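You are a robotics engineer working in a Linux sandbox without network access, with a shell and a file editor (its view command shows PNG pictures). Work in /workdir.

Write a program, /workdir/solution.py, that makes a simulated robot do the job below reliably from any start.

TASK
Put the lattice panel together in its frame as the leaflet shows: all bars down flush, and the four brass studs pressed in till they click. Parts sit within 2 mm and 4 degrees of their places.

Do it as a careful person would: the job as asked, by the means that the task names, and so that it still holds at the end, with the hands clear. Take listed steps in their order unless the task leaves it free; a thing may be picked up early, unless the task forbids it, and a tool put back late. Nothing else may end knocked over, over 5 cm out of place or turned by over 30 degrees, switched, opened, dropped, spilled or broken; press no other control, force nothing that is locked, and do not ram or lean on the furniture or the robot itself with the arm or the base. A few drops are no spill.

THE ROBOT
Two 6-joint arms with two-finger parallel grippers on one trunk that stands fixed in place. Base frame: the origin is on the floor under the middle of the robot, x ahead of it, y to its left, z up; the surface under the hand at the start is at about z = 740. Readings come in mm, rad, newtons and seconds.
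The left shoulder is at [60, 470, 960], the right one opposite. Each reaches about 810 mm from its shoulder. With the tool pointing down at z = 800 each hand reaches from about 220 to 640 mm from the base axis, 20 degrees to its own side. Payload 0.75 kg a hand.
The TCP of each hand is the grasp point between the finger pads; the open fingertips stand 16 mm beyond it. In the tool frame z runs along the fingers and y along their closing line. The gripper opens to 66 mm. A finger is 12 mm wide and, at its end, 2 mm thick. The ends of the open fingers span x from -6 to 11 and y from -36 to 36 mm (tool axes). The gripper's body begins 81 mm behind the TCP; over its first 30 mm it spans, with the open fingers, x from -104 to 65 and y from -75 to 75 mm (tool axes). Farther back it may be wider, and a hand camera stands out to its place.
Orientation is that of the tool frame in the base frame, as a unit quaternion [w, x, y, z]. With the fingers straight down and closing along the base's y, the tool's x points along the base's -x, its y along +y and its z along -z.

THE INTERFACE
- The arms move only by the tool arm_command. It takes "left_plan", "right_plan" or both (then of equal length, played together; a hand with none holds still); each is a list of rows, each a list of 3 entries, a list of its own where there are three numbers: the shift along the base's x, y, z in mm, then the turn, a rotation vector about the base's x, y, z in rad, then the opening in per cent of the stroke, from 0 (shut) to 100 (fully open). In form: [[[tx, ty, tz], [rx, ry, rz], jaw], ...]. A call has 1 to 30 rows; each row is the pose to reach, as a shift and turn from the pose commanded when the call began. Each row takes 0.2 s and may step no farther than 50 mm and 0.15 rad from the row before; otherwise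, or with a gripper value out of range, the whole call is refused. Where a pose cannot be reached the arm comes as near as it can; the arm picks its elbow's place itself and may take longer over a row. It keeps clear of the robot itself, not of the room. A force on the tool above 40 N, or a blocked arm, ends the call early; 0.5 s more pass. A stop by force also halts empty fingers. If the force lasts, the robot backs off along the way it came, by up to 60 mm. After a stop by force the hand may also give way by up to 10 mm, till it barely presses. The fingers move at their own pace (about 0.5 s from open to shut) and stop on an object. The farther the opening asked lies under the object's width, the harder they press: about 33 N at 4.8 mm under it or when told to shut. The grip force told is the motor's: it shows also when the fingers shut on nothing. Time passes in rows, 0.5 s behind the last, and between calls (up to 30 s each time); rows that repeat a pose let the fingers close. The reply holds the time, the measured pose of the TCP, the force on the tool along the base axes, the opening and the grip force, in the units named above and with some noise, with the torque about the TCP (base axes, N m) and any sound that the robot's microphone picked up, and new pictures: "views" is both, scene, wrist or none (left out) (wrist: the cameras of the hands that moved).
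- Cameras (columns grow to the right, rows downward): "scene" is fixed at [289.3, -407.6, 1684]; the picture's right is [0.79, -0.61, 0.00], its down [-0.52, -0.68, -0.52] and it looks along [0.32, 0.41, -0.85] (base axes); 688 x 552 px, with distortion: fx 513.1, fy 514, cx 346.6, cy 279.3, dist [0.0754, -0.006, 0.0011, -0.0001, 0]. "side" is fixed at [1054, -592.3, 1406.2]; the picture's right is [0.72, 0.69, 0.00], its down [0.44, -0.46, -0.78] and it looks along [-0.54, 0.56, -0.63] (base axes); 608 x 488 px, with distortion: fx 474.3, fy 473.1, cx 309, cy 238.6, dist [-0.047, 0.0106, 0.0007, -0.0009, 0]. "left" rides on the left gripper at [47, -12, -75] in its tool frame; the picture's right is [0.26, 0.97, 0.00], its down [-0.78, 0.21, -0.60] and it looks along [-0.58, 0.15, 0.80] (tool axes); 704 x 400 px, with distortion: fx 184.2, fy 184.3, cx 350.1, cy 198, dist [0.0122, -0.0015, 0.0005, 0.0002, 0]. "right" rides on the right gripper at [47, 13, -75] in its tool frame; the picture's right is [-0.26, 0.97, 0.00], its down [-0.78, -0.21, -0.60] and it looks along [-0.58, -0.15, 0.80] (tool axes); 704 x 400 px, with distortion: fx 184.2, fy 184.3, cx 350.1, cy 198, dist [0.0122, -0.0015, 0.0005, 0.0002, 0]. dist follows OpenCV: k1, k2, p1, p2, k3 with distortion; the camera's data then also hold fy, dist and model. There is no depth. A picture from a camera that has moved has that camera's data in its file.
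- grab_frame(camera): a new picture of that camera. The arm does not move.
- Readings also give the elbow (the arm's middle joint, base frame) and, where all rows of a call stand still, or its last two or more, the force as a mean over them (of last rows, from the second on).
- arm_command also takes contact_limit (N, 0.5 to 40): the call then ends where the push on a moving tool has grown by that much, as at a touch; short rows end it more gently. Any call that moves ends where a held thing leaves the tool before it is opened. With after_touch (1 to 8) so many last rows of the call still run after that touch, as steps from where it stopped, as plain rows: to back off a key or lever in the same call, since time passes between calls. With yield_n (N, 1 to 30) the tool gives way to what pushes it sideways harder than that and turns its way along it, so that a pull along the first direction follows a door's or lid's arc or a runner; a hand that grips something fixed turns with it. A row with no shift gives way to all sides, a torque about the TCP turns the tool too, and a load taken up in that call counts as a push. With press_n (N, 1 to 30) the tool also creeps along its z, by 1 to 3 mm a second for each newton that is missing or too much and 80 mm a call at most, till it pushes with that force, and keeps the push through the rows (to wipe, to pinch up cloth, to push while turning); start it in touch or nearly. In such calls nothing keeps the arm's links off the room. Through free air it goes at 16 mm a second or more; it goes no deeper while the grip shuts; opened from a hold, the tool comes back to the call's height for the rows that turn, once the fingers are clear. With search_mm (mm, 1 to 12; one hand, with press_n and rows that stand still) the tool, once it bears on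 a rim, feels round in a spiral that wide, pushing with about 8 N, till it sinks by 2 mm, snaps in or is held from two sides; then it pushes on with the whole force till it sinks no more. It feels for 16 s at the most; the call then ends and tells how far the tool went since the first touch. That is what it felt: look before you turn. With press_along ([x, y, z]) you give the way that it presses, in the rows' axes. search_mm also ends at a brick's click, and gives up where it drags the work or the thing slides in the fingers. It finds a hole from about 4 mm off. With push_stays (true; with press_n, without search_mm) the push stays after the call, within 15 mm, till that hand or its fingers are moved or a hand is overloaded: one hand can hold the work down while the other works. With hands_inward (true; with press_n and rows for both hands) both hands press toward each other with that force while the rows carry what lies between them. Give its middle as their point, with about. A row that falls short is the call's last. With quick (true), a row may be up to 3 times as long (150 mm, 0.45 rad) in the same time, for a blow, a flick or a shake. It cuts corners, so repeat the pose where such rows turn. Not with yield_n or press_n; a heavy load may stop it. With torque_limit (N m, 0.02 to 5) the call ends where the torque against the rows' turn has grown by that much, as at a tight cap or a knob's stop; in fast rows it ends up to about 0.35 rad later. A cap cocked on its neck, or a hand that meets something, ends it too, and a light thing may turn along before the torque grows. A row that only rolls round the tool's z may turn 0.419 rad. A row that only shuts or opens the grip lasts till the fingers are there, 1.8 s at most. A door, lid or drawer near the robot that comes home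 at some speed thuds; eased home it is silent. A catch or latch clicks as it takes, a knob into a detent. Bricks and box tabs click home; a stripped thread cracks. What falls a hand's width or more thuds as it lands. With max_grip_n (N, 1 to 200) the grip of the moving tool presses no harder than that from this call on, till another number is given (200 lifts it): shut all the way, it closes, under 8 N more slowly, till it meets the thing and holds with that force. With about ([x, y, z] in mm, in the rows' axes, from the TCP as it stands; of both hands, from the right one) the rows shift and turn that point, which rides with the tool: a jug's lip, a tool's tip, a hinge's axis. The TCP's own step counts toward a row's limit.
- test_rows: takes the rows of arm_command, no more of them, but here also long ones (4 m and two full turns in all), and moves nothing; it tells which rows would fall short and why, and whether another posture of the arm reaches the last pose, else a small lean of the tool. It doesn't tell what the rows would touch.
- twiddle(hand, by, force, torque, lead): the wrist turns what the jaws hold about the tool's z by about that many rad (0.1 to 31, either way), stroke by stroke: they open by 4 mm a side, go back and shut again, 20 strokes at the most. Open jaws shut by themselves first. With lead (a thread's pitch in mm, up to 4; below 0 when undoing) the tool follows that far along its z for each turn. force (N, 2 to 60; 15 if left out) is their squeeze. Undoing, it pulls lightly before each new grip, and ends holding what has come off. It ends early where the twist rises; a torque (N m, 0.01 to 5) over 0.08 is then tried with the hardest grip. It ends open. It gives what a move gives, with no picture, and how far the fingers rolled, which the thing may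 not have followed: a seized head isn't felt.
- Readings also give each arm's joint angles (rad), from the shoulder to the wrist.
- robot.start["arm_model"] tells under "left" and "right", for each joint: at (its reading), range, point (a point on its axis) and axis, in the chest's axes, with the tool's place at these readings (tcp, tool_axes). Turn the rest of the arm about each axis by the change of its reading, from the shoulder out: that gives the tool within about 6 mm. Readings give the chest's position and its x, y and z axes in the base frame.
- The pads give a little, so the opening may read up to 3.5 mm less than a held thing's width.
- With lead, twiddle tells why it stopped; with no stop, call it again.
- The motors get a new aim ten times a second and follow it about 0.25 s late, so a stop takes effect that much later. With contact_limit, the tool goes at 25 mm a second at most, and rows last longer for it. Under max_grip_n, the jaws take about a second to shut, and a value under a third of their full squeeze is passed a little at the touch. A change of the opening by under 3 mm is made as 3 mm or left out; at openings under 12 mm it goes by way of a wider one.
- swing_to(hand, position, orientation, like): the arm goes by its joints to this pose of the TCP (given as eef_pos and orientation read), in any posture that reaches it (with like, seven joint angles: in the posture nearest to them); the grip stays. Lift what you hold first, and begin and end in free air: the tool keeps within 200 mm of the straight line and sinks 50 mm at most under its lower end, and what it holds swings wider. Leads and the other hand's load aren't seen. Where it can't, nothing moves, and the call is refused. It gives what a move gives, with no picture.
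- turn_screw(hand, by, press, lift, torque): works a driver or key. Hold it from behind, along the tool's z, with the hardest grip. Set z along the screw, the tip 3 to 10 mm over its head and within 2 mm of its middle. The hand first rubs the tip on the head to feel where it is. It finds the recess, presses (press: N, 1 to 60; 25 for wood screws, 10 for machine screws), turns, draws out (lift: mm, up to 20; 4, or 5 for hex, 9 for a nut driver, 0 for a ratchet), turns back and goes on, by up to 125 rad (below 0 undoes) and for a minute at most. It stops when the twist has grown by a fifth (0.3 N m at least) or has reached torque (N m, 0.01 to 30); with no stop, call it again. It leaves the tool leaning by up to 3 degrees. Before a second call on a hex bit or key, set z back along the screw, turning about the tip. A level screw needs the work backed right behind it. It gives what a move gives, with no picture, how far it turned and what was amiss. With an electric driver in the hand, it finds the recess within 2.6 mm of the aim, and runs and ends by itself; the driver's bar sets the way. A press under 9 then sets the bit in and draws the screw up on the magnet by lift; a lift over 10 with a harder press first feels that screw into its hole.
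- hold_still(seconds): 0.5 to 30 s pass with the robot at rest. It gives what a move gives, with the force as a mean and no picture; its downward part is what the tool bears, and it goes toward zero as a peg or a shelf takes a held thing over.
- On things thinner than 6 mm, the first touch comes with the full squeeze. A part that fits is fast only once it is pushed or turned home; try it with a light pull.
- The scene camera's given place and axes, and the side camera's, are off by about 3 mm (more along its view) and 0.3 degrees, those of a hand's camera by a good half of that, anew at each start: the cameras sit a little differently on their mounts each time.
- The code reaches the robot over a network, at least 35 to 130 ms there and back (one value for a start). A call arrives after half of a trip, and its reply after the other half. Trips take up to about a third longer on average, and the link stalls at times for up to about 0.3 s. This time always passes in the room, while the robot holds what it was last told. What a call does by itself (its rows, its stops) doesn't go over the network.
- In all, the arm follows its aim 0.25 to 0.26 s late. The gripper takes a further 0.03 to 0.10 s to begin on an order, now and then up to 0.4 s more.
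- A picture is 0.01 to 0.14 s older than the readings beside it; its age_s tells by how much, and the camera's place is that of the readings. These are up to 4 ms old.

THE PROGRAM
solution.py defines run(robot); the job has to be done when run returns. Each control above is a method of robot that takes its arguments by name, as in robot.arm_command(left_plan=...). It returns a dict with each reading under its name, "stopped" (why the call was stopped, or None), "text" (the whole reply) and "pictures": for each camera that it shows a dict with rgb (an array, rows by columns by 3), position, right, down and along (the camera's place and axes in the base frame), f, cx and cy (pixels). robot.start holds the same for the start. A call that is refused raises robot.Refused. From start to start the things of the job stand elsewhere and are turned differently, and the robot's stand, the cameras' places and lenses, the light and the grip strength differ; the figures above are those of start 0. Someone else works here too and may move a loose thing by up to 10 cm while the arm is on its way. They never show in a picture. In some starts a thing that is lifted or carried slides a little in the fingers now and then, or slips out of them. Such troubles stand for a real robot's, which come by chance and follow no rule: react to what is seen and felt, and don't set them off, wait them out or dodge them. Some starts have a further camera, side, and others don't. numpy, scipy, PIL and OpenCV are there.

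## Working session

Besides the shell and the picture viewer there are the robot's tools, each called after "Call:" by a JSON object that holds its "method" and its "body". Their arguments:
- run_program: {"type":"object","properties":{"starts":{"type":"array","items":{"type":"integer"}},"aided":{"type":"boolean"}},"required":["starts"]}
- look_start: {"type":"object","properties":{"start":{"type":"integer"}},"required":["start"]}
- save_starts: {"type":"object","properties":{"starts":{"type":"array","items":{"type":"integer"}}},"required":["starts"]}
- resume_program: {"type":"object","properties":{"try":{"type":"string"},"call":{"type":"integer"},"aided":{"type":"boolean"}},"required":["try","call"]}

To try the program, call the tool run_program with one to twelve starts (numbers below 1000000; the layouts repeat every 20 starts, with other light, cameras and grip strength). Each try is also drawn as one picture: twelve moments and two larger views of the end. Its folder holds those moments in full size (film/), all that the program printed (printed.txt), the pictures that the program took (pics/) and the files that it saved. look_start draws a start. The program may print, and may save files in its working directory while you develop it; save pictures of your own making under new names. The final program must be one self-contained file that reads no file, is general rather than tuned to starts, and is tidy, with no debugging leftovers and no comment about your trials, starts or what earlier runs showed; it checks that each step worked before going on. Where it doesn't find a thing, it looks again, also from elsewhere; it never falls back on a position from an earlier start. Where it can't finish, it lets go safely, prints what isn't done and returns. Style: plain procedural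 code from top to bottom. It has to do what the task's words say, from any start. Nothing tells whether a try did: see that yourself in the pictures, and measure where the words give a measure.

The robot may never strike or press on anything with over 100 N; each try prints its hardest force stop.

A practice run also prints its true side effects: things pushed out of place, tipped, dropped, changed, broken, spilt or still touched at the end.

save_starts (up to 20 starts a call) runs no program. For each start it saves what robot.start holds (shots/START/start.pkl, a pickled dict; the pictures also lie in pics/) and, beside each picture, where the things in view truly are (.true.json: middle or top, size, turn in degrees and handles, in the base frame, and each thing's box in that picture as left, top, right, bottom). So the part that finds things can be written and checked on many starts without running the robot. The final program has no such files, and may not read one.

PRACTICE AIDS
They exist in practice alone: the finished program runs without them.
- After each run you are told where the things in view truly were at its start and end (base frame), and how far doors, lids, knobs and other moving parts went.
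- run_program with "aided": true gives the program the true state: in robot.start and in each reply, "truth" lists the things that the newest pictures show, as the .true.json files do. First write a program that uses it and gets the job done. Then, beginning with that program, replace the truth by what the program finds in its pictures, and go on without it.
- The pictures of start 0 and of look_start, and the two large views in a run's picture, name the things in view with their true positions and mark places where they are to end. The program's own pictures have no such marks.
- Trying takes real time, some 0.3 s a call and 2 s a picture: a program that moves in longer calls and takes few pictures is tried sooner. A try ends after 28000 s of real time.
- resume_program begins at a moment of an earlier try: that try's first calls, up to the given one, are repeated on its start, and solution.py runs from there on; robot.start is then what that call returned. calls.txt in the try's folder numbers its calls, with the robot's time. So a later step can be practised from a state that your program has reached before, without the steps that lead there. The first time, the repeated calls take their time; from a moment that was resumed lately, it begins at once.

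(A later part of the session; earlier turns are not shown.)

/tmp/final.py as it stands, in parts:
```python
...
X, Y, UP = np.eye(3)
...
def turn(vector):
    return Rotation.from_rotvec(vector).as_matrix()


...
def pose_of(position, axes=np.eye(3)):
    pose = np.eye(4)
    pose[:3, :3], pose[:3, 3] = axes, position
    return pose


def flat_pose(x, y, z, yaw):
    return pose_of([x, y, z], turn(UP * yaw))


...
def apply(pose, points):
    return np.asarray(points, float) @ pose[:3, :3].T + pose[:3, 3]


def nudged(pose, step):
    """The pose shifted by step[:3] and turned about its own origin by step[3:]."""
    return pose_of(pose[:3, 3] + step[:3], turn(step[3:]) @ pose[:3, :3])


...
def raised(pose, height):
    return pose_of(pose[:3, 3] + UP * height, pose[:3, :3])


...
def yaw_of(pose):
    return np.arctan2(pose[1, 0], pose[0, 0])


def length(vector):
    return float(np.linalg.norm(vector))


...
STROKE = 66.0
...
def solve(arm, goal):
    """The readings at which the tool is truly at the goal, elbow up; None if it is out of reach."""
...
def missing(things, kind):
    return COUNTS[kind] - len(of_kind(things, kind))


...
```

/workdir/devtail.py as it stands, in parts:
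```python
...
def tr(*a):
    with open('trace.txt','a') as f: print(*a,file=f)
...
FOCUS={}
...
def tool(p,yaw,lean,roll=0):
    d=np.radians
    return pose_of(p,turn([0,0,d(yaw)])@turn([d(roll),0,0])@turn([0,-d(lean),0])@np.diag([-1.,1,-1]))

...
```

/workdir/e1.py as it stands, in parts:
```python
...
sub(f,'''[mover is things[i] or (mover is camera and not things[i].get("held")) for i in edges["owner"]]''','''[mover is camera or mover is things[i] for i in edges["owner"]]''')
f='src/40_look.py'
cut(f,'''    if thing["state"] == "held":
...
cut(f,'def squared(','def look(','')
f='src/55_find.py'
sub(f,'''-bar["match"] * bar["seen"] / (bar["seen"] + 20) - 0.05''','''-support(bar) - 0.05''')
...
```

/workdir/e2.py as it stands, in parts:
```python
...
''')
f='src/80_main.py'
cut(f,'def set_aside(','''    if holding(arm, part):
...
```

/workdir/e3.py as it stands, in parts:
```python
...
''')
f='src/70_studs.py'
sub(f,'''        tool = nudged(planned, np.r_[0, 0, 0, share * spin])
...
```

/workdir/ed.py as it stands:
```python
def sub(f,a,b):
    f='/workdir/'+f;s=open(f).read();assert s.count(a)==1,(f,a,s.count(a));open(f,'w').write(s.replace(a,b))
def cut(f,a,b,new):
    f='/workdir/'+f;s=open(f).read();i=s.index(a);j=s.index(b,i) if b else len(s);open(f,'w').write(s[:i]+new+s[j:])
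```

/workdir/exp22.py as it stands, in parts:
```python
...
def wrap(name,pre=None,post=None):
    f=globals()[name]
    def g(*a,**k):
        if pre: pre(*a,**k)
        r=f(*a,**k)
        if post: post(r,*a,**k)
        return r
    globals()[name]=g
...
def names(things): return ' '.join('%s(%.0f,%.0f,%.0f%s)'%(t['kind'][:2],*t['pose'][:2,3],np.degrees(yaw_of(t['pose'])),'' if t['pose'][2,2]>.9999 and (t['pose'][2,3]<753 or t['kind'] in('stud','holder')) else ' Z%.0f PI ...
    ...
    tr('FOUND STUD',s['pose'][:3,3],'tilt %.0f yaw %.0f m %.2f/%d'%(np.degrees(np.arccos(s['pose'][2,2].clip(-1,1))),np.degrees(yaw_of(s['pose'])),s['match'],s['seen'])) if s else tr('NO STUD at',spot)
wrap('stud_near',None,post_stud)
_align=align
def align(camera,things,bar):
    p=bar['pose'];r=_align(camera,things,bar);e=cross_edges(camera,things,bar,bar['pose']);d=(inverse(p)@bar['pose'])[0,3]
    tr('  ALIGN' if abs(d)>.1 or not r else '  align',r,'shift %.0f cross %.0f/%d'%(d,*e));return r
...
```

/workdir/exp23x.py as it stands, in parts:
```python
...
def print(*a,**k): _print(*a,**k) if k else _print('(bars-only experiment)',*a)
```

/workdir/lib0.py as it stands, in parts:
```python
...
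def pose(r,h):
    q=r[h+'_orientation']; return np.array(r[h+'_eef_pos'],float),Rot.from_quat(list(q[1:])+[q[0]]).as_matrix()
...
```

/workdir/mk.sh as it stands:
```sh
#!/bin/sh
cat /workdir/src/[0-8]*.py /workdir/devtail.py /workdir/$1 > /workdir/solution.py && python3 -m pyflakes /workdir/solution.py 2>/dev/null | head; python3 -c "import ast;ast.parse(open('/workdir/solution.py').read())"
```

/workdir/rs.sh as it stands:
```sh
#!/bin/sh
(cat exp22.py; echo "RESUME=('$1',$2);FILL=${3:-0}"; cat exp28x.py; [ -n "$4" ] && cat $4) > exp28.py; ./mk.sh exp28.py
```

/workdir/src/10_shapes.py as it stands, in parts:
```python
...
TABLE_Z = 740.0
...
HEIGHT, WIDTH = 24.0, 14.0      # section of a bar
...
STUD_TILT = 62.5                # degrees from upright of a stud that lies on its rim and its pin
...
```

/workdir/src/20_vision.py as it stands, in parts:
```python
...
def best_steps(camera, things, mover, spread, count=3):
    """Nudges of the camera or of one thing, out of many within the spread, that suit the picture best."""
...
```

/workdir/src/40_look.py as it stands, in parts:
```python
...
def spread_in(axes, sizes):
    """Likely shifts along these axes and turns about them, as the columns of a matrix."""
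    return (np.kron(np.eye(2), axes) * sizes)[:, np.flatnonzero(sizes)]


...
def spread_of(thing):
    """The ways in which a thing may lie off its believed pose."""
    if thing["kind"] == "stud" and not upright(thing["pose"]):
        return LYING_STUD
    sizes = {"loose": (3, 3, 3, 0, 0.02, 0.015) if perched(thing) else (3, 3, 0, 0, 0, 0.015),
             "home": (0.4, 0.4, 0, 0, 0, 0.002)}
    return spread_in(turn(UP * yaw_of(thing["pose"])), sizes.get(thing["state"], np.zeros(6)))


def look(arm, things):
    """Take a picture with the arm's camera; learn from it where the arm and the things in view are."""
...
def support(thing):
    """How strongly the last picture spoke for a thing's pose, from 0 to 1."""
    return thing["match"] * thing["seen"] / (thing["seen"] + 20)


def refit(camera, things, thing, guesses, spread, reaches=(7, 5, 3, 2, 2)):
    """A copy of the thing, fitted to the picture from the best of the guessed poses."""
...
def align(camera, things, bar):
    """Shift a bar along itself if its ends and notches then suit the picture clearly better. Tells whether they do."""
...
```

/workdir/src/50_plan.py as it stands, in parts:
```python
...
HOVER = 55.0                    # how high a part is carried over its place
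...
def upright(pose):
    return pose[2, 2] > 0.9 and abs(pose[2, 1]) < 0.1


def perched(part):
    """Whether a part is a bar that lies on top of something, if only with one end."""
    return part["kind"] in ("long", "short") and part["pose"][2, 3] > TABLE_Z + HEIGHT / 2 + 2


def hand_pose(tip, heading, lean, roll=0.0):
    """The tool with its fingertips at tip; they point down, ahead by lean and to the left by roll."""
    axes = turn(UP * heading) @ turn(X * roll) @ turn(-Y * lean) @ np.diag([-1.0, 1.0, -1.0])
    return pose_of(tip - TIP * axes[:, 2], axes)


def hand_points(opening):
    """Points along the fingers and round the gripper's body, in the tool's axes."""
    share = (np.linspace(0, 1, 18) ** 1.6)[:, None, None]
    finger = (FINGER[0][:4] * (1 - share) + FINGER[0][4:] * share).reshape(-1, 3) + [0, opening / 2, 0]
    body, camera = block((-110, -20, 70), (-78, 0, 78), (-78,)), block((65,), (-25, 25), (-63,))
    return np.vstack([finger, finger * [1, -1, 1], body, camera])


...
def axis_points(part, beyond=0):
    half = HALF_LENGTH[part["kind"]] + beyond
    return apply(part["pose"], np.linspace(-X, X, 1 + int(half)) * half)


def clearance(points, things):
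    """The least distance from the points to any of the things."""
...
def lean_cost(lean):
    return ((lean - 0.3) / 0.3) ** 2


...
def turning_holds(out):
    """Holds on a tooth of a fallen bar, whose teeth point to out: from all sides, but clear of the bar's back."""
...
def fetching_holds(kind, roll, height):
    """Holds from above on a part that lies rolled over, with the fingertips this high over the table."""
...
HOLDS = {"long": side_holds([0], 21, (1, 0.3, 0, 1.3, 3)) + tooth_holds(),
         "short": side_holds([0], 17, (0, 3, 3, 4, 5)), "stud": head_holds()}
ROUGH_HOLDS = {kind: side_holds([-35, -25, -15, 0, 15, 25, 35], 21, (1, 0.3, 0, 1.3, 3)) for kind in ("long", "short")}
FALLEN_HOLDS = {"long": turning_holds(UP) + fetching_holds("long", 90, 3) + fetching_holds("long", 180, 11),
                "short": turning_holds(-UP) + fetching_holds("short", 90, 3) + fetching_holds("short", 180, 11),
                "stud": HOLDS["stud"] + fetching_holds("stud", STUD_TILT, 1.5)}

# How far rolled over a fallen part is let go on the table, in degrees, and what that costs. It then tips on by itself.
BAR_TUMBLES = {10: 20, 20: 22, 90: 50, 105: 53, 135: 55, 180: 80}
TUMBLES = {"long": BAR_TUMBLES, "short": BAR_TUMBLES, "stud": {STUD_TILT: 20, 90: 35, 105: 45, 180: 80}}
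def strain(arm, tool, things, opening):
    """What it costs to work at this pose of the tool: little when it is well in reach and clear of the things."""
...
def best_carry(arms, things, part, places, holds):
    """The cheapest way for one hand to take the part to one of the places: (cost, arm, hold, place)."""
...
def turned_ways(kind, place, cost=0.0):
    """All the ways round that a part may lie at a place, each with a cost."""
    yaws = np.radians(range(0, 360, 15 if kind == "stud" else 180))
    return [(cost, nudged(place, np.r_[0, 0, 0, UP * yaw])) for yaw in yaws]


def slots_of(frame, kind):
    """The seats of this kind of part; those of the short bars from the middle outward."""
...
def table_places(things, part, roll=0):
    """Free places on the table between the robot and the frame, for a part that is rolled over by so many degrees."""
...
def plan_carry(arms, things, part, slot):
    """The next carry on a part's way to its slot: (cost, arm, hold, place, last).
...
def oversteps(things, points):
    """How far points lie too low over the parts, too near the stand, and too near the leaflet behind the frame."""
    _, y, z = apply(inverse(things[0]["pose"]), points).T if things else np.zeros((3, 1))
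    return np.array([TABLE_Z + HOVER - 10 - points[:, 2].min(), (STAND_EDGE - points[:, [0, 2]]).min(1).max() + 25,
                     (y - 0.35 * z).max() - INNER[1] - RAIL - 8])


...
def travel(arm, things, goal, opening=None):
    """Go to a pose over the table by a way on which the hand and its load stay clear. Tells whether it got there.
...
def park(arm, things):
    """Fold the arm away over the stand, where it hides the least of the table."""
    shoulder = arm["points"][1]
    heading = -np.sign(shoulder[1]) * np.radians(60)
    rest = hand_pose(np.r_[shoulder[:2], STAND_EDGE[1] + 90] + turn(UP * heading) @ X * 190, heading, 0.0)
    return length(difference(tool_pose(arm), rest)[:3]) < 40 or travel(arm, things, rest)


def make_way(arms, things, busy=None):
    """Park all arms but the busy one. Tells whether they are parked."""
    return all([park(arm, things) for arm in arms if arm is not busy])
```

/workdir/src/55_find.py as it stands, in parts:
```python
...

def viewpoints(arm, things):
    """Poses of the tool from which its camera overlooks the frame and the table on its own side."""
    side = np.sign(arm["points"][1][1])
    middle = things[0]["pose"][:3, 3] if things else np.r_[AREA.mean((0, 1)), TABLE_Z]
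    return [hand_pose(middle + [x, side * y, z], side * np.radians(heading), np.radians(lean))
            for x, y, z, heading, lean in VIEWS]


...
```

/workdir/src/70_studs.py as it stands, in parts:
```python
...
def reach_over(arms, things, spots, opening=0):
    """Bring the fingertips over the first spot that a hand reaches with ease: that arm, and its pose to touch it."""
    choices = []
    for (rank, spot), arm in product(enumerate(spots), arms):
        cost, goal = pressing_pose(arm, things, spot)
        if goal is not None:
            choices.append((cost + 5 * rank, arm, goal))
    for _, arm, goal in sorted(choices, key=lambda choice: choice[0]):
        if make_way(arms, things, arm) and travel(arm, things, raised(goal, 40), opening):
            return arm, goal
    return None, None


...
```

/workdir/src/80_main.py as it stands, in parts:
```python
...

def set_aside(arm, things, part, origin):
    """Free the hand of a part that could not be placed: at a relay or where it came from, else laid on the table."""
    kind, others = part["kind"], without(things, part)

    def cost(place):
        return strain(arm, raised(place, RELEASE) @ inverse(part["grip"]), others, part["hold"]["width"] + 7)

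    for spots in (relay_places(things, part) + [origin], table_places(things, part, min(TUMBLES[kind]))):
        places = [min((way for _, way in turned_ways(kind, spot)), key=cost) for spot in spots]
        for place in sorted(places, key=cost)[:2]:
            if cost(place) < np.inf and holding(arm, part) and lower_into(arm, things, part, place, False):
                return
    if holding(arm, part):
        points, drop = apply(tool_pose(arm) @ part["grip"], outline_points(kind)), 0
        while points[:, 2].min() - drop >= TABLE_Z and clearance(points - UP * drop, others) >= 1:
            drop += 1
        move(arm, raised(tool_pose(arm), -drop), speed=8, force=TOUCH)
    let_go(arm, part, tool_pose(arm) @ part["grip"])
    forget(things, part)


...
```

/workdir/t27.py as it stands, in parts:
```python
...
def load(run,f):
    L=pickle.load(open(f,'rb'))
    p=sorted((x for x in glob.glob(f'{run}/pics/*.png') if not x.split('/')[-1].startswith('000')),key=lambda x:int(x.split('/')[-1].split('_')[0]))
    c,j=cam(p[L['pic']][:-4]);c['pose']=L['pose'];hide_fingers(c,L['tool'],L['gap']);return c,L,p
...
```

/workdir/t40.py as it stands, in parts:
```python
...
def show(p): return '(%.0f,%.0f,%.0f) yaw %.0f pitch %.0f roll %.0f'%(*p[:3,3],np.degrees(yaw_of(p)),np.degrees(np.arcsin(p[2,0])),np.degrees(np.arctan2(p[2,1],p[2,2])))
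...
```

View /tmp/o.png

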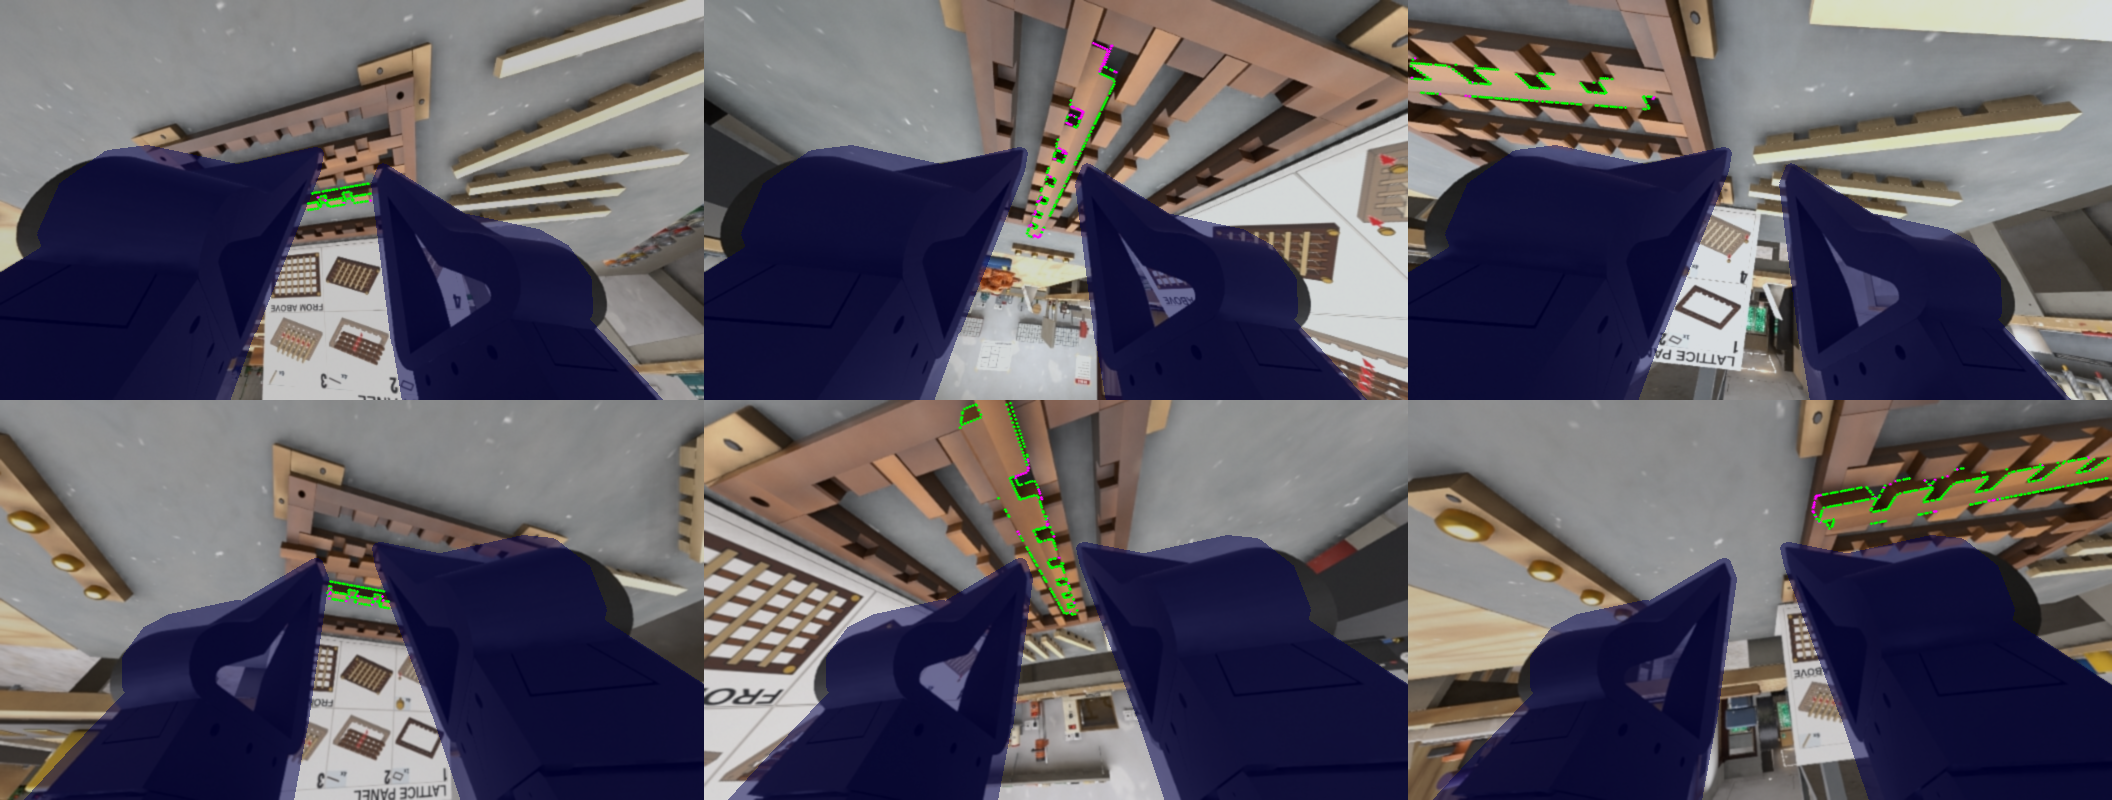

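```bash
cd /workdir && cat ed.py && cat > e40.py <<'EOF'
from ed import *
sub('src/50_plan.py','''    return part["kind"] in ("long", "short") and part["pose"][2, 3] > TABLE_Z + HEIGHT / 2 + 2
''','''    lying = TABLE_Z + np.abs(part["pose"][2, 1:3]) @ (WIDTH / 2, HEIGHT / 2)
    return part["kind"] in ("long", "short") and part["pose"][2, 3] > lying + 2
''')
sub('src/50_plan.py','''FALLEN_HOLDS = {"long": turning_holds(UP) + fetching_holds("long", 90, 3) + fetching_holds("long", 180, 11),
                "short": turning_holds(-UP) + fetching_holds("short", 90, 3) + fetching_holds("short", 180, 11),
                "stud": HOLDS["stud"] + fetching_holds("stud", STUD_TILT, 1.5)}
''','''FALLEN_HOLDS = {kind: turning_holds(out) + fetching_holds(kind, 90, 3) + fetching_holds(kind, 180, 11) + HOLDS[kind]
                for kind, out in (("long", UP), ("short", -UP))}
FALLEN_HOLDS["stud"] = HOLDS["stud"] + fetching_holds("stud", STUD_TILT, 1.5)
''')
sub('src/40_look.py','''    sizes = {"loose": (3, 3, 3, 0, 0.02, 0.015) if perched(thing) else (3, 3, 0, 0, 0, 0.015),
''','''    roll = 0 if upright(thing["pose"]) else 0.1
    sizes = {"loose": (3, 3, 3, roll, 0.02, 0.015) if perched(thing) else (3, 3, 0, 0, 0, 0.015),
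''')
sub('src/50_plan.py','''    return all([park(arm, things) for arm in arms if arm is not busy])
''','''    return all([park(arm, things) for arm in arms if arm is not busy])


def go_over(arms, things, choices, opening):
    """Bring a hand over the cheapest (cost, arm, pose) that it can get to: that arm and that pose."""
    for cost, arm, goal in sorted(choices, key=lambda choice: choice[0]):
        if cost < np.inf and make_way(arms, things, arm) and travel(arm, things, raised(goal, 40), opening):
            return arm, goal
    return None, None
''')
sub('src/70_studs.py','''        if goal is not None:
            choices.append((cost + 5 * rank, arm, goal))
    for _, arm, goal in sorted(choices, key=lambda choice: choice[0]):
        if make_way(arms, things, arm) and travel(arm, things, raised(goal, 40), opening):
            return arm, goal
    return None, None
''','''        choices.append((cost + 5 * rank, arm, goal))
    return go_over(arms, things, choices, opening)
''')
sub('src/55_find.py','''def viewpoints(arm, things):
''','''def bar_near(camera, things, bar):
    """The unknown bar that a close picture shows round this one's place, however it is rolled and tilted, or None."""
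    backdrop, best = [dict(thing, backdrop=True) for thing in things], (0.5, None)
    for rise, yaw, roll in product((14, 28), (0, np.pi), np.radians(range(0, 181, 30))):
        place = flat_pose(*bar["pose"][:2, 3], TABLE_Z + rise, yaw_of(bar["pose"]) + yaw)
        trial = {"kind": bar["kind"], "state": "loose", "pose": nudged(place, np.r_[0, 0, 0, roll * place[:3, 0]])}
        spread = spread_in(place[:3, :3], (14, 14, 6, 0.12, 0.06, 0.1))
        for step in best_steps(camera, [trial] + backdrop, trial, spread):
            found = refit(camera, things, trial, [nudged(trial["pose"], step)], spread, (10, 7, 5, 3, 2, 2))
            if support(found) > best[0] and found["seen"] > 60:
                free = np.median([clearance(point[None], things) for point in axis_points(found)[::8]]) > 0
                best = (support(found), found) if free else best
    return best[1]


def seek(arms, things, bar):
    """Look from the side for a bar that was lost sight of. If it has come to lie on top of something, it is added."""
    middle, choices = np.r_[bar["pose"][:2, 3], TABLE_Z + HEIGHT], []
    for arm, swing, lean in product(arms, np.radians(range(0, 360, 30)), np.radians((15, 30, 45))):
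        view = hand_pose(middle, yaw_of(bar["pose"]) + swing, lean) @ pose_of([-30, 0, -55])
        choices.append((strain(arm, view, things, STROKE) + 8 * np.cos(swing) ** 2 + lean_cost(lean - 0.2), arm, view))
    arm, _ = go_over(arms, things, choices, STROKE)
    camera = arm and look(arm, things)
    found = arm and bar_near(camera, things, bar)
    if found and perched(found) and align(camera, things, found):
        things.append(found)


def viewpoints(arm, things):
''')
sub('src/80_main.py','''            set_aside(arm, things, part, origin)


def finish(''','''            set_aside(arm, things, part, origin)
        if kind != "stud" and not any(thing is part for thing in things):
            seek(arms, things, part)


def finish(''')
EOF
python3 e40.py && cat > t43.py <<'EOF'
exec(open('/workdir/t40.py').read().split("if __name__=='__main__':\n    ims")[0])
def P(x,y,z,yaw,pitch,roll):
    d=np.radians;return pose_of([x,y,z],turn(UP*d(yaw))@turn(-Y*d(pitch))@turn(X*d(roll)))
def hd(h):
    for name in ('HOLDS','ROUGH_HOLDS','FALLEN_HOLDS'):
        for k,v in globals()[name].items():
            for i,x in enumerate(v):
                if x is h: return '%s[%d] w%.0f k%.0f'%(name,i,h['width'],h['pads'][0]/42)
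for run,n,kind,p in [('045_start162',336,'short',P(600,313,759,-80,6,90)),('030_start111',356,'short',P(607,231,764,145,-8,100)),
   ('030_start120',364,'short',P(639,225,766,152,-9,95)),('030_start124',288,'short',P(574,57,760,180,0,42)),('030_start119',131,'long',P(526,27,760,-90,5,90))]:
    A,th,_=pickle.load(open(f'/workdir/runs/{run}/state_{n:03d}.pkl','rb'))
    bar=dict(kind=kind,state='loose',pose=p);th.append(bar);t0=time.time()
    slot=[s for s in slots_of(th[0]['pose'],kind) if not any(t['state']=='home' and length(t['pose'][:3,3]-s[:3,3])<5 for t in th)][0]
    cost,arm,hold,place,last=plan_carry(A,th,bar,slot)
    print(run,'perched',perched(bar),'cost %.1f'%cost,arm and (arm['hand'],hd(hold),show(place),last,'tool z',(p@hold['take'])[:3,2]),'%.0fs'%(time.time()-t0))
EOF
python3 t43.py
```

```text
def sub(f,a,b):
    f='/workdir/'+f;s=open(f).read();assert s.count(a)==1,(f,a,s.count(a));open(f,'w').write(s.replace(a,b))
def cut(f,a,b,new):
    f='/workdir/'+f;s=open(f).read();i=s.index(a);j=s.index(b,i) if b else len(s);open(f,'w').write(s[:i]+new+s[j:])
045_start162 perched True cost 27.5 ('left', 'FALLEN_HOLDS[301] w28 k0', '(394,44,754) yaw 90 pitch 0 roll 20', False, 'tool z', array([ 0.35, -0.04, -0.93])) 1s
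030_start111 perched True cost 27.6 ('left', 'FALLEN_HOLDS[409] w28 k1', '(387,36,754) yaw 90 pitch 0 roll 20', False, 'tool z', array([-0.19, -0.48, -0.86])) 1s
030_start120 perched True cost 27.4 ('left', 'FALLEN_HOLDS[347] w28 k1', '(404,39,754) yaw 90 pitch 0 roll 20', False, 'tool z', array([-0.16, -0.57, -0.81])) 1s
030_start124 perched True cost inf None 0s
030_start119 perched True cost 31.6 ('right', 'FALLEN_HOLDS[525] w28 k2', '(391,-5,753) yaw 90 pitch 0 roll 10', False, 'tool z', array([ 0.5 , -0.08, -0.86])) 0s
```

```bash
cd /workdir && cat > t44.py <<'EOF'
exec(open('/workdir/t43.py').read().split("for run,n,kind,p in")[0])
from collections import Counter
def why(arm,tool,things,opening):
    shoulder = arm["points"][1] + arm["errors"][6:9]
    stretch = max(length(tool[:3, 3] + UP * rise - tool[:3, 2] * arm["forearm"] - shoulder) for rise in (0, HOVER))
    if stretch>=592: return 'stretch'
    joints = solve(arm, tool)
    if joints is None or joints[4] < 0.3 or abs(joints[5]) > 2.6: return 'joints'
    points = apply(tool, hand_points(opening))
    for t in things:
        if clearance(points,[t])<.5: return 'hit '+t['kind']
    if points[:,2].min()<TABLE_Z+.1: return 'table'
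    if -oversteps(things, points)[1] - 20<.5: return 'stand'
    return 'ok'
A,th,_=pickle.load(open(f'/workdir/runs/030_start124/state_288.pkl','rb'))
print([(t['kind'],t['pose'][:2,3].round()) for t in th if t['state']=='home'])
for p in (P(574,57,760,180,0,42),P(574,67,760,0,0,42)):
  for name,H in (('side',HOLDS['short']),('rough',ROUGH_HOLDS['short']),('turn',turning_holds(-UP))):
    for arm in A: print(name,arm['hand'],Counter(why(arm,p@h['take'],th,h['opening']) for h in H))
  bar=dict(kind='short',state='loose',pose=p)
  for name,H in (('side',HOLDS['short']),('rough',ROUGH_HOLDS['short'])):
    onward=[way for roll,cost in TUMBLES['short'].items() for rank,place in enumerate(table_places(th+[bar],bar,roll)) for way in turned_ways('short',place,cost+.3*rank)]
    cost,arm,hold,place=best_carry(A,th+[bar],bar,onward,H);print(name,cost,arm and (arm['hand'],hd(hold),show(place),(p@hold['take'])[:3,2]))
EOF
python3 t44.py
```

```text
[('long', array([553.,  41.])), ('long', array([595.,  41.])), ('long', array([637.,  41.])), ('long', array([511.,  41.])), ('short', array([574.,  20.]))]
side left Counter({'stretch': 39, 'joints': 32, 'hit long': 15, 'hit frame': 4})
side right Counter({'stretch': 90})
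rough left Counter({'stretch': 313, 'joints': 119, 'hit long': 80, 'ok': 60, 'hit frame': 58})
rough right Counter({'stretch': 630})
turn left Counter({'stretch': 508, 'joints': 32})
turn right Counter({'stretch': 500, 'joints': 25, 'hit frame': 15})
side inf None
rough 25.862657422916296 ('left', 'ROUGH_HOLDS[452] w14 k1', '(395,40,753) yaw 90 pitch 0 roll 10', array([ 0.09, -0.45, -0.89]))
side left Counter({'stretch': 90})
side right Counter({'stretch': 71, 'joints': 14, 'hit frame': 3, 'hit long': 2})
rough left Counter({'stretch': 602, 'ok': 21, 'joints': 3, 'hit frame': 3, 'hit long': 1})
rough right Counter({'stretch': 518, 'joints': 68, 'hit frame': 29, 'hit long': 11, 'ok': 4})
turn left Counter({'stretch': 406, 'joints': 53, 'hit long': 41, 'hit frame': 40})
turn right Counter({'stretch': 536, 'joints': 4})
side inf None
rough 30.536280925262037 ('left', 'ROUGH_HOLDS[21] w14 k-2', '(395,-60,753) yaw -90 pitch 0 roll 10', array([ 0.26,  0.12, -0.96]))
```

```bash
cd /workdir && cat > e41.py <<'EOF'
from ed import *
cut('src/50_plan.py','FALLEN_HOLDS = {kind','\n# How far rolled over','''FALLEN_HOLDS = {kind: turning_holds(out) + fetching_holds(kind, 90, 3) + fetching_holds(kind, 180, 11)
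                + ROUGH_HOLDS[kind] for kind, out in (("long", UP), ("short", -UP))}
FALLEN_HOLDS["stud"] = HOLDS["stud"] + fetching_holds("stud", STUD_TILT, 1.5)
''')
sub('exp22.py',"wrap('stud_near',None,post_stud)\n","""wrap('stud_near',None,post_stud)
wrap('seek',lambda arms,things,bar:(tr('SEEK call',arms[0]['robot'].n,names([bar])),FOCUS.clear()),lambda r,arms,things,bar:tr('  SEEK left missing',missing(things,bar['kind'])))
wrap('bar_near',None,lambda r,*a:tr('  SEEK FOUND',r and names([r]),r and 'z %.1f m%.2f/%d'%(r['pose'][2,3],r['match'],r['seen'])))
""")
EOF
python3 e41.py && python3 t43.py && cat exp22.py exp26x.py | sed 's/MOST=5/MOST=6/' > exp26.py && ./mk.sh exp26.py
```

```text
045_start162 perched True cost 27.5 ('left', 'FALLEN_HOLDS[301] w28 k0', '(394,44,754) yaw 90 pitch 0 roll 20', False, 'tool z', array([ 0.35, -0.04, -0.93])) 1s
030_start111 perched True cost 27.6 ('left', 'FALLEN_HOLDS[409] w28 k1', '(387,36,754) yaw 90 pitch 0 roll 20', False, 'tool z', array([-0.19, -0.48, -0.86])) 1s
030_start120 perched True cost 27.4 ('left', 'FALLEN_HOLDS[347] w28 k1', '(404,39,754) yaw 90 pitch 0 roll 20', False, 'tool z', array([-0.16, -0.57, -0.81])) 1s
030_start124 perched True cost 25.9 ('left', 'ROUGH_HOLDS[452] w14 k1', '(395,40,753) yaw 90 pitch 0 roll 10', False, 'tool z', array([ 0.09, -0.45, -0.89])) 0s
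030_start119 perched True cost 31.6 ('right', 'FALLEN_HOLDS[525] w28 k2', '(391,-5,753) yaw 90 pitch 0 roll 10', False, 'tool z', array([ 0.5 , -0.08, -0.86])) 1s
```

Call:
{"method": "run_program", "body": {"starts": [111,119,120,124,140,141,142,143], "aided": true}}

```text
start 111: the program ran to its end; ended at 1216 s after 592 calls; force stops 0; side effects: none; picture: runs/046_start111/film.png
truly, at the start (base frame, mm): long teak bar middle [624.0, -188.0, 752.0], turned -3.0 degrees; long teak bar middle [588.0, -236.0, 752.0], turned -3.0 degrees; long teak bar middle [612.0, -274.0, 752.0], turned 1.0 degrees; long teak bar middle [502.0, -326.0, 752.0], turned 2.0 degrees; short ash bar middle [378.0, 309.0, 752.0], turned -114.0 degrees; short ash bar middle [491.0, 340.0, 752.0], turned -74.0 degrees; short ash bar middle [575.0, 343.0, 752.0], turned -89.0 degrees; short ash bar middle [613.0, 363.0, 752.0], turned -88.0 degrees; short ash bar middle [650.0, 349.0, 752.0], turned -91.0 degrees; short ash bar middle [709.0, 385.0, 752.0], turned -80.0 degrees; brass stud middle [509.0, -380.0, 758.0], turned -90.0 degrees; brass stud middle [561.0, -380.0, 758.0], turned -90.0 degrees; brass stud middle [613.0, -380.0, 758.0], turned -90.0 degrees; brass stud middle [665.0, -380.0, 758.0], turned -90.0 degrees; lattice frame middle [572.0, 40.0, 752.0], turned -90.0 degrees
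truly, at the end (base frame, mm): long teak bar middle [508.0, 40.0, 752.0], turned -90.0 degrees; long teak bar middle [550.0, 40.0, 752.0], turned 90.0 degrees; long teak bar middle [592.0, 40.0, 752.0], turned 90.0 degrees; long teak bar middle [634.0, 40.0, 752.0], turned -90.0 degrees; short ash bar middle [571.0, 103.0, 752.0], turned 180.0 degrees; short ash bar middle [571.0, 61.0, 752.0], turned 180.0 degrees; short ash bar middle [571.0, 145.0, 752.0], turned 0.0 degrees; short ash bar middle [571.0, 19.0, 752.0], turned 0.0 degrees; short ash bar middle [571.0, -23.0, 752.0], turned 180.0 degrees; short ash bar middle [571.0, -65.0, 752.0], turned -180.0 degrees; brass stud middle [509.0, -380.0, 758.0], turned -90.0 degrees; brass stud middle [561.0, -380.0, 758.0], turned -90.0 degrees; brass stud middle [613.0, -380.0, 758.0], turned -90.0 degrees; brass stud middle [665.0, -380.0, 758.0], turned -90.0 degrees
Done: all bars are flush and the four studs have clicked.

start 119: the program ran to its end; ended at 3153 s after 852 calls; force stops 0; side effects: none; picture: runs/046_start119/film.png
truly, at the start (base frame, mm): long teak bar middle [685.0, -189.0, 752.0], turned -1.0 degrees; long teak bar middle [609.0, -239.0, 752.0], turned -1.0 degrees; long teak bar middle [600.0, -273.0, 752.0], turned 1.0 degrees; long teak bar middle [583.0, -320.0, 752.0], turned -4.0 degrees; short ash bar middle [362.0, 331.0, 752.0], turned -112.0 degrees; short ash bar middle [458.0, 388.0, 752.0], turned -87.0 degrees; short ash bar middle [541.0, 359.0, 752.0], turned -70.0 degrees; short ash bar middle [614.0, 388.0, 752.0], turned -89.0 degrees; short ash bar middle [654.0, 360.0, 752.0], turned -93.0 degrees; short ash bar middle [707.0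, 373.0, 752.0], turned -92.0 degrees; brass stud middle [509.0, -380.0, 758.0], turned -90.0 degrees; brass stud middle [561.0, -380.0, 758.0], turned -90.0 degrees; brass stud middle [613.0, -380.0, 758.0], turned -90.0 degrees; brass stud middle [665.0, -380.0, 758.0], turned -90.0 degrees; lattice frame middle [572.0, 40.0, 752.0], turned -90.0 degrees
truly, at the end (base frame, mm): long teak bar middle [508.0, 39.0, 752.0], turned 90.0 degrees; long teak bar middle [634.0, 39.0, 752.0], turned 90.0 degrees; long teak bar middle [550.0, 39.0, 752.0], turned 90.0 degrees; long teak bar middle [592.0, 39.0, 752.0], turned 90.0 degrees; short ash bar middle [571.0, 60.0, 752.0], turned 180.0 degrees; short ash bar middle [571.0, 102.0, 752.0], turned 0.0 degrees; short ash bar middle [571.0, 18.0, 752.0], turned 0.0 degrees; short ash bar middle [426.0, 40.0, 747.0], turned 88.0 degrees; short ash bar middle [424.0, -14.0, 761.0], turned -94.0 degrees; short ash bar middle [571.0, 144.0, 752.0], turned 0.0 degrees; brass stud middle [509.0, -380.0, 758.0], turned -90.0 degrees; brass stud middle [561.0, -380.0, 758.0], turned -90.0 degrees; brass stud middle [613.0, -380.0, 758.0], turned -90.0 degrees; brass stud middle [665.0, -380.0, 758.0], turned -90.0 degrees
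Not done: 0 long bars, 2 short bars and 4 studs are not home.

start 120: the program ran to its end; ended at 2931 s after 817 calls; force stops 0; side effects: none; picture: runs/046_start120/film.png
truly, at the start (base frame, mm): long teak bar middle [702.0, -189.0, 752.0], turned 3.0 degrees; long teak bar middle [606.0, -230.0, 752.0], turned -1.0 degrees; long teak bar middle [622.0, -280.0, 752.0], turned -2.0 degrees; long teak bar middle [629.0, -328.0, 752.0], turned -4.0 degrees; short ash bar middle [369.0, 285.0, 752.0], turned -75.0 degrees; short ash bar middle [491.0, 403.0, 752.0], turned -85.0 degrees; short ash bar middle [563.0, 361.0, 752.0], turned -95.0 degrees; short ash bar middle [612.0, 410.0, 752.0], turned -93.0 degrees; short ash bar middle [656.0, 396.0, 752.0], turned -91.0 degrees; short ash bar middle [692.0, 386.0, 752.0], turned -90.0 degrees; brass stud middle [509.0, -380.0, 758.0], turned -90.0 degrees; brass stud middle [561.0, -380.0, 758.0], turned -90.0 degrees; brass stud middle [613.0, -380.0, 758.0], turned -90.0 degrees; brass stud middle [665.0, -380.0, 758.0], turned -90.0 degrees; lattice frame middle [572.0, 40.0, 752.0], turned -90.0 degrees
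truly, at the end (base frame, mm): long teak bar middle [508.0, 39.0, 752.0], turned 90.0 degrees; long teak bar middle [550.0, 39.0, 752.0], turned 90.0 degrees; long teak bar middle [634.0, 39.0, 752.0], turned 90.0 degrees; long teak bar middle [592.0, 39.0, 752.0], turned 90.0 degrees; short ash bar middle [571.0, 102.0, 752.0], turned 180.0 degrees; short ash bar middle [571.0, 18.0, 752.0], turned 180.0 degrees; short ash bar middle [571.0, 60.0, 752.0], turned 0.0 degrees; short ash bar middle [632.0, 229.0, 765.0], turned -32.0 degrees; short ash bar middle [571.0, 144.0, 752.0], turned 180.0 degrees; short ash bar middle [571.0, -24.0, 752.0], turned -180.0 degrees; brass stud middle [509.0, -380.0, 758.0], turned -90.0 degrees; brass stud middle [561.0, -380.0, 758.0], turned -90.0 degrees; brass stud middle [613.0, -380.0, 758.0], turned -90.0 degrees; brass stud middle [665.0, -380.0, 758.0], turned -90.0 degrees
Not done: 0 long bars, 1 short bars and 4 studs are not home.

start 124: the program ran to its end; ended at 1192 s after 566 calls; force stops 0; side effects: none; picture: runs/046_start124/film.png
truly, at the start (base frame, mm): long teak bar middle [611.0, -187.0, 752.0], turned 2.0 degrees; long teak bar middle [582.0, -228.0, 752.0], turned 0.0 degrees; long teak bar middle [624.0, -277.0, 752.0], turned -1.0 degrees; long teak bar middle [595.0, -322.0, 752.0], turned -2.0 degrees; short ash bar middle [427.0, 373.0, 752.0], turned -80.0 degrees; short ash bar middle [491.0, 385.0, 752.0], turned -91.0 degrees; short ash bar middle [554.0, 401.0, 752.0], turned -82.0 degrees; short ash bar middle [619.0, 363.0, 752.0], turned -91.0 degrees; short ash bar middle [656.0, 364.0, 752.0], turned -91.0 degrees; short ash bar middle [726.0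, 386.0, 752.0], turned -81.0 degrees; brass stud middle [509.0, -380.0, 758.0], turned -90.0 degrees; brass stud middle [561.0, -380.0, 758.0], turned -90.0 degrees; brass stud middle [613.0, -380.0, 758.0], turned -90.0 degrees; brass stud middle [665.0, -380.0, 758.0], turned -90.0 degrees; lattice frame middle [572.0, 40.0, 752.0], turned -90.0 degrees
truly, at the end (base frame, mm): long teak bar middle [508.0, 39.0, 752.0], turned 90.0 degrees; long teak bar middle [634.0, 39.0, 752.0], turned 90.0 degrees; long teak bar middle [592.0, 39.0, 752.0], turned 90.0 degrees; long teak bar middle [550.0, 39.0, 752.0], turned 90.0 degrees; short ash bar middle [571.0, 102.0, 752.0], turned 180.0 degrees; short ash bar middle [571.0, 60.0, 752.0], turned 0.0 degrees; short ash bar middle [571.0, 18.0, 752.0], turned -180.0 degrees; short ash bar middle [571.0, -66.0, 752.0], turned 180.0 degrees; short ash bar middle [571.0, -24.0, 752.0], turned -180.0 degrees; short ash bar middle [571.0, 144.0, 752.0], turned 0.0 degrees; brass stud middle [509.0, -380.0, 758.0], turned -90.0 degrees; brass stud middle [561.0, -380.0, 758.0], turned -90.0 degrees; brass stud middle [613.0, -380.0, 758.0], turned -90.0 degrees; brass stud middle [665.0, -380.0, 758.0], turned -90.0 degrees
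Done: all bars are flush and the four studs have clicked.

start 140: the program ran to its end; ended at 1949 s after 475 calls; force stops 0; side effects: none; picture: runs/046_start140/film.png
truly, at the start (base frame, mm): long teak bar middle [702.0, -189.0, 752.0], turned 3.0 degrees; long teak bar middle [606.0, -230.0, 752.0], turned -1.0 degrees; long teak bar middle [622.0, -280.0, 752.0], turned -2.0 degrees; long teak bar middle [629.0, -328.0, 752.0], turned -4.0 degrees; short ash bar middle [369.0, 285.0, 752.0], turned -75.0 degrees; short ash bar middle [491.0, 403.0, 752.0], turned -85.0 degrees; short ash bar middle [563.0, 361.0, 752.0], turned -95.0 degrees; short ash bar middle [612.0, 410.0, 752.0], turned -93.0 degrees; short ash bar middle [656.0, 396.0, 752.0], turned -91.0 degrees; short ash bar middle [692.0, 386.0, 752.0], turned -90.0 degrees; brass stud middle [509.0, -380.0, 758.0], turned -90.0 degrees; brass stud middle [561.0, -380.0, 758.0], turned -90.0 degrees; brass stud middle [613.0, -380.0, 758.0], turned -90.0 degrees; brass stud middle [665.0, -380.0, 758.0], turned -90.0 degrees; tool tray middle [395.0, -700.0, 757.0], turned -90.0 degrees; pocket level middle [467.0, -700.0, 760.0], turned -87.0 degrees
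truly, at the end (base frame, mm): long teak bar middle [508.0, 39.0, 752.0], turned 90.0 degrees; long teak bar middle [550.0, 39.0, 752.0], turned 90.0 degrees; long teak bar middle [592.0, 39.0, 752.0], turned 90.0 degrees; long teak bar middle [528.0, 12.0, 765.0], turned 87.0 degrees; short ash bar middle [369.0, 285.0, 752.0], turned -75.0 degrees; short ash bar middle [491.0, 403.0, 752.0], turned -85.0 degrees; short ash bar middle [563.0, 361.0, 752.0], turned -95.0 degrees; short ash bar middle [612.0, 410.0, 752.0], turned -93.0 degrees; short ash bar middle [656.0, 396.0, 752.0], turned -91.0 degrees; short ash bar middle [692.0, 386.0, 752.0], turned -90.0 degrees; brass stud middle [509.0, -380.0, 758.0], turned -90.0 degrees; brass stud middle [561.0, -380.0, 758.0], turned -90.0 degrees; brass stud middle [613.0, -380.0, 758.0], turned -90.0 degrees; brass stud middle [665.0, -380.0, 758.0], turned -90.0 degrees
Not done: 1 long bars, 6 short bars and 4 studs are not home.

start 141: the program ran to its end; ended at 1106 s after 506 calls; force stops 0; side effects: none; picture: runs/046_start141/film.png
truly, at the start (base frame, mm): long teak bar middle [537.0, -182.0, 752.0], turned -2.0 degrees; long teak bar middle [616.0, -230.0, 752.0], turned -4.0 degrees; long teak bar middle [568.0, -280.0, 752.0], turned -3.0 degrees; long teak bar middle [611.0, -327.0, 752.0], turned 3.0 degrees; short ash bar middle [385.0, 338.0, 752.0], turned -121.0 degrees; short ash bar middle [513.0, 415.0, 752.0], turned -84.0 degrees; short ash bar middle [573.0, 403.0, 752.0], turned -89.0 degrees; short ash bar middle [610.0, 363.0, 752.0], turned -91.0 degrees; short ash bar middle [647.0, 366.0, 752.0], turned -88.0 degrees; short ash bar middle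 [710.0, 386.0, 752.0], turned -103.0 degrees; brass stud middle [509.0, -380.0, 758.0], turned -90.0 degrees; brass stud middle [561.0, -380.0, 758.0], turned -90.0 degrees; brass stud middle [613.0, -380.0, 758.0], turned -90.0 degrees; brass stud middle [665.0, -380.0, 758.0], turned -90.0 degrees; lattice frame middle [572.0, 40.0, 752.0], turned -90.0 degrees
truly, at the end (base frame, mm): long teak bar middle [550.0, 40.0, 752.0], turned 90.0 degrees; long teak bar middle [508.0, 40.0, 752.0], turned 90.0 degrees; long teak bar middle [592.0, 40.0, 752.0], turned 90.0 degrees; long teak bar middle [634.0, 40.0, 752.0], turned 90.0 degrees; short ash bar middle [571.0, 61.0, 752.0], turned 180.0 degrees; short ash bar middle [571.0, 19.0, 752.0], turned 180.0 degrees; short ash bar middle [571.0, -65.0, 752.0], turned -180.0 degrees; short ash bar middle [571.0, 103.0, 752.0], turned 0.0 degrees; short ash bar middle [571.0, 145.0, 752.0], turned 0.0 degrees; short ash bar middle [571.0, -23.0, 752.0], turned 180.0 degrees; brass stud middle [509.0, -380.0, 758.0], turned -90.0 degrees; brass stud middle [561.0, -380.0, 758.0], turned -90.0 degrees; brass stud middle [613.0, -380.0, 758.0], turned -90.0 degrees; brass stud middle [665.0, -380.0, 758.0], turned -90.0 degrees
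Done: all bars are flush and the four studs have clicked.

start 142: the program ran to its end; ended at 1297 s after 620 calls; force stops 0; side effects: none; picture: runs/046_start142/film.png
truly, at the start (base frame, mm): long teak bar middle [605.0, -189.0, 752.0], turned -1.0 degrees; long teak bar middle [550.0, -237.0, 752.0], turned 0.0 degrees; long teak bar middle [612.0, -274.0, 752.0], turned 0.0 degrees; long teak bar middle [629.0, -329.0, 752.0], turned -2.0 degrees; short ash bar middle [437.0, 404.0, 752.0], turned -115.0 degrees; short ash bar middle [523.0, 422.0, 752.0], turned -94.0 degrees; short ash bar middle [564.0, 364.0, 752.0], turned -90.0 degrees; short ash bar middle [606.0, 379.0, 752.0], turned -97.0 degrees; short ash bar middle [664.0, 355.0, 752.0], turned -87.0 degrees; short ash bar middle [702.0, 376.0, 752.0], turned -89.0 degrees; brass stud middle [509.0, -380.0, 758.0], turned -90.0 degrees; brass stud middle [561.0, -380.0, 758.0], turned -90.0 degrees; brass stud middle [613.0, -380.0, 758.0], turned -90.0 degrees; brass stud middle [665.0, -380.0, 758.0], turned -90.0 degrees; lattice frame middle [572.0, 40.0, 752.0], turned -90.0 degrees
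truly, at the end (base frame, mm): long teak bar middle [634.0, 39.0, 752.0], turned -90.0 degrees; long teak bar middle [592.0, 39.0, 752.0], turned 90.0 degrees; long teak bar middle [508.0, 40.0, 752.0], turned 90.0 degrees; long teak bar middle [550.0, 40.0, 752.0], turned 90.0 degrees; short ash bar middle [571.0, 102.0, 752.0], turned 180.0 degrees; short ash bar middle [571.0, 18.0, 752.0], turned 180.0 degrees; short ash bar middle [571.0, 60.0, 752.0], turned 180.0 degrees; short ash bar middle [571.0, 144.0, 752.0], turned 0.0 degrees; short ash bar middle [571.0, -24.0, 752.0], turned 180.0 degrees; short ash bar middle [571.0, -66.0, 752.0], turned -180.0 degrees; brass stud middle [509.0, -380.0, 758.0], turned -90.0 degrees; brass stud middle [561.0, -380.0, 758.0], turned -90.0 degrees; brass stud middle [613.0, -380.0, 758.0], turned -90.0 degrees; brass stud middle [665.0, -380.0, 758.0], turned -90.0 degrees
Done: all bars are flush and the four studs have clicked.

start 143: the program ran to its end; ended at 1019 s after 508 calls; force stops 0; side effects: none; picture: runs/046_start143/film.png
truly, at the start (base frame, mm): long teak bar middle [604.0, -181.0, 752.0], turned -3.0 degrees; long teak bar middle [585.0, -221.0, 752.0], turned 1.0 degrees; long teak bar middle [586.0, -265.0, 752.0], turned 0.0 degrees; long teak bar middle [620.0, -320.0, 752.0], turned 3.0 degrees; short ash bar middle [448.0, 380.0, 752.0], turned -77.0 degrees; short ash bar middle [533.0, 421.0, 752.0], turned -89.0 degrees; short ash bar middle [576.0, 347.0, 752.0], turned -91.0 degrees; short ash bar middle [612.0, 370.0, 752.0], turned -90.0 degrees; short ash bar middle [649.0, 353.0, 752.0], turned -93.0 degrees; short ash bar middle [702.0,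 376.0, 752.0], turned -89.0 degrees; brass stud middle [509.0, -380.0, 758.0], turned -90.0 degrees; brass stud middle [561.0, -380.0, 758.0], turned -90.0 degrees; brass stud middle [613.0, -380.0, 758.0], turned -90.0 degrees; brass stud middle [665.0, -380.0, 758.0], turned -90.0 degrees; lattice frame middle [572.0, 40.0, 752.0], turned -90.0 degrees
truly, at the end (base frame, mm): long teak bar middle [508.0, 40.0, 752.0], turned -90.0 degrees; long teak bar middle [550.0, 40.0, 752.0], turned 90.0 degrees; long teak bar middle [634.0, 40.0, 752.0], turned 90.0 degrees; long teak bar middle [592.0, 40.0, 752.0], turned 90.0 degrees; short ash bar middle [571.0, 102.0, 752.0], turned 0.0 degrees; short ash bar middle [571.0, 144.0, 752.0], turned 0.0 degrees; short ash bar middle [571.0, 60.0, 752.0], turned 0.0 degrees; short ash bar middle [571.0, 18.0, 752.0], turned 0.0 degrees; short ash bar middle [571.0, -24.0, 752.0], turned -180.0 degrees; short ash bar middle [571.0, -65.0, 752.0], turned -180.0 degrees; brass stud middle [509.0, -380.0, 758.0], turned -90.0 degrees; brass stud middle [561.0, -380.0, 758.0], turned -90.0 degrees; brass stud middle [613.0, -380.0, 758.0], turned -90.0 degrees; brass stud middle [665.0, -380.0, 758.0], turned -90.0 degrees
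Done: all bars are flush and the four studs have clicked.
```

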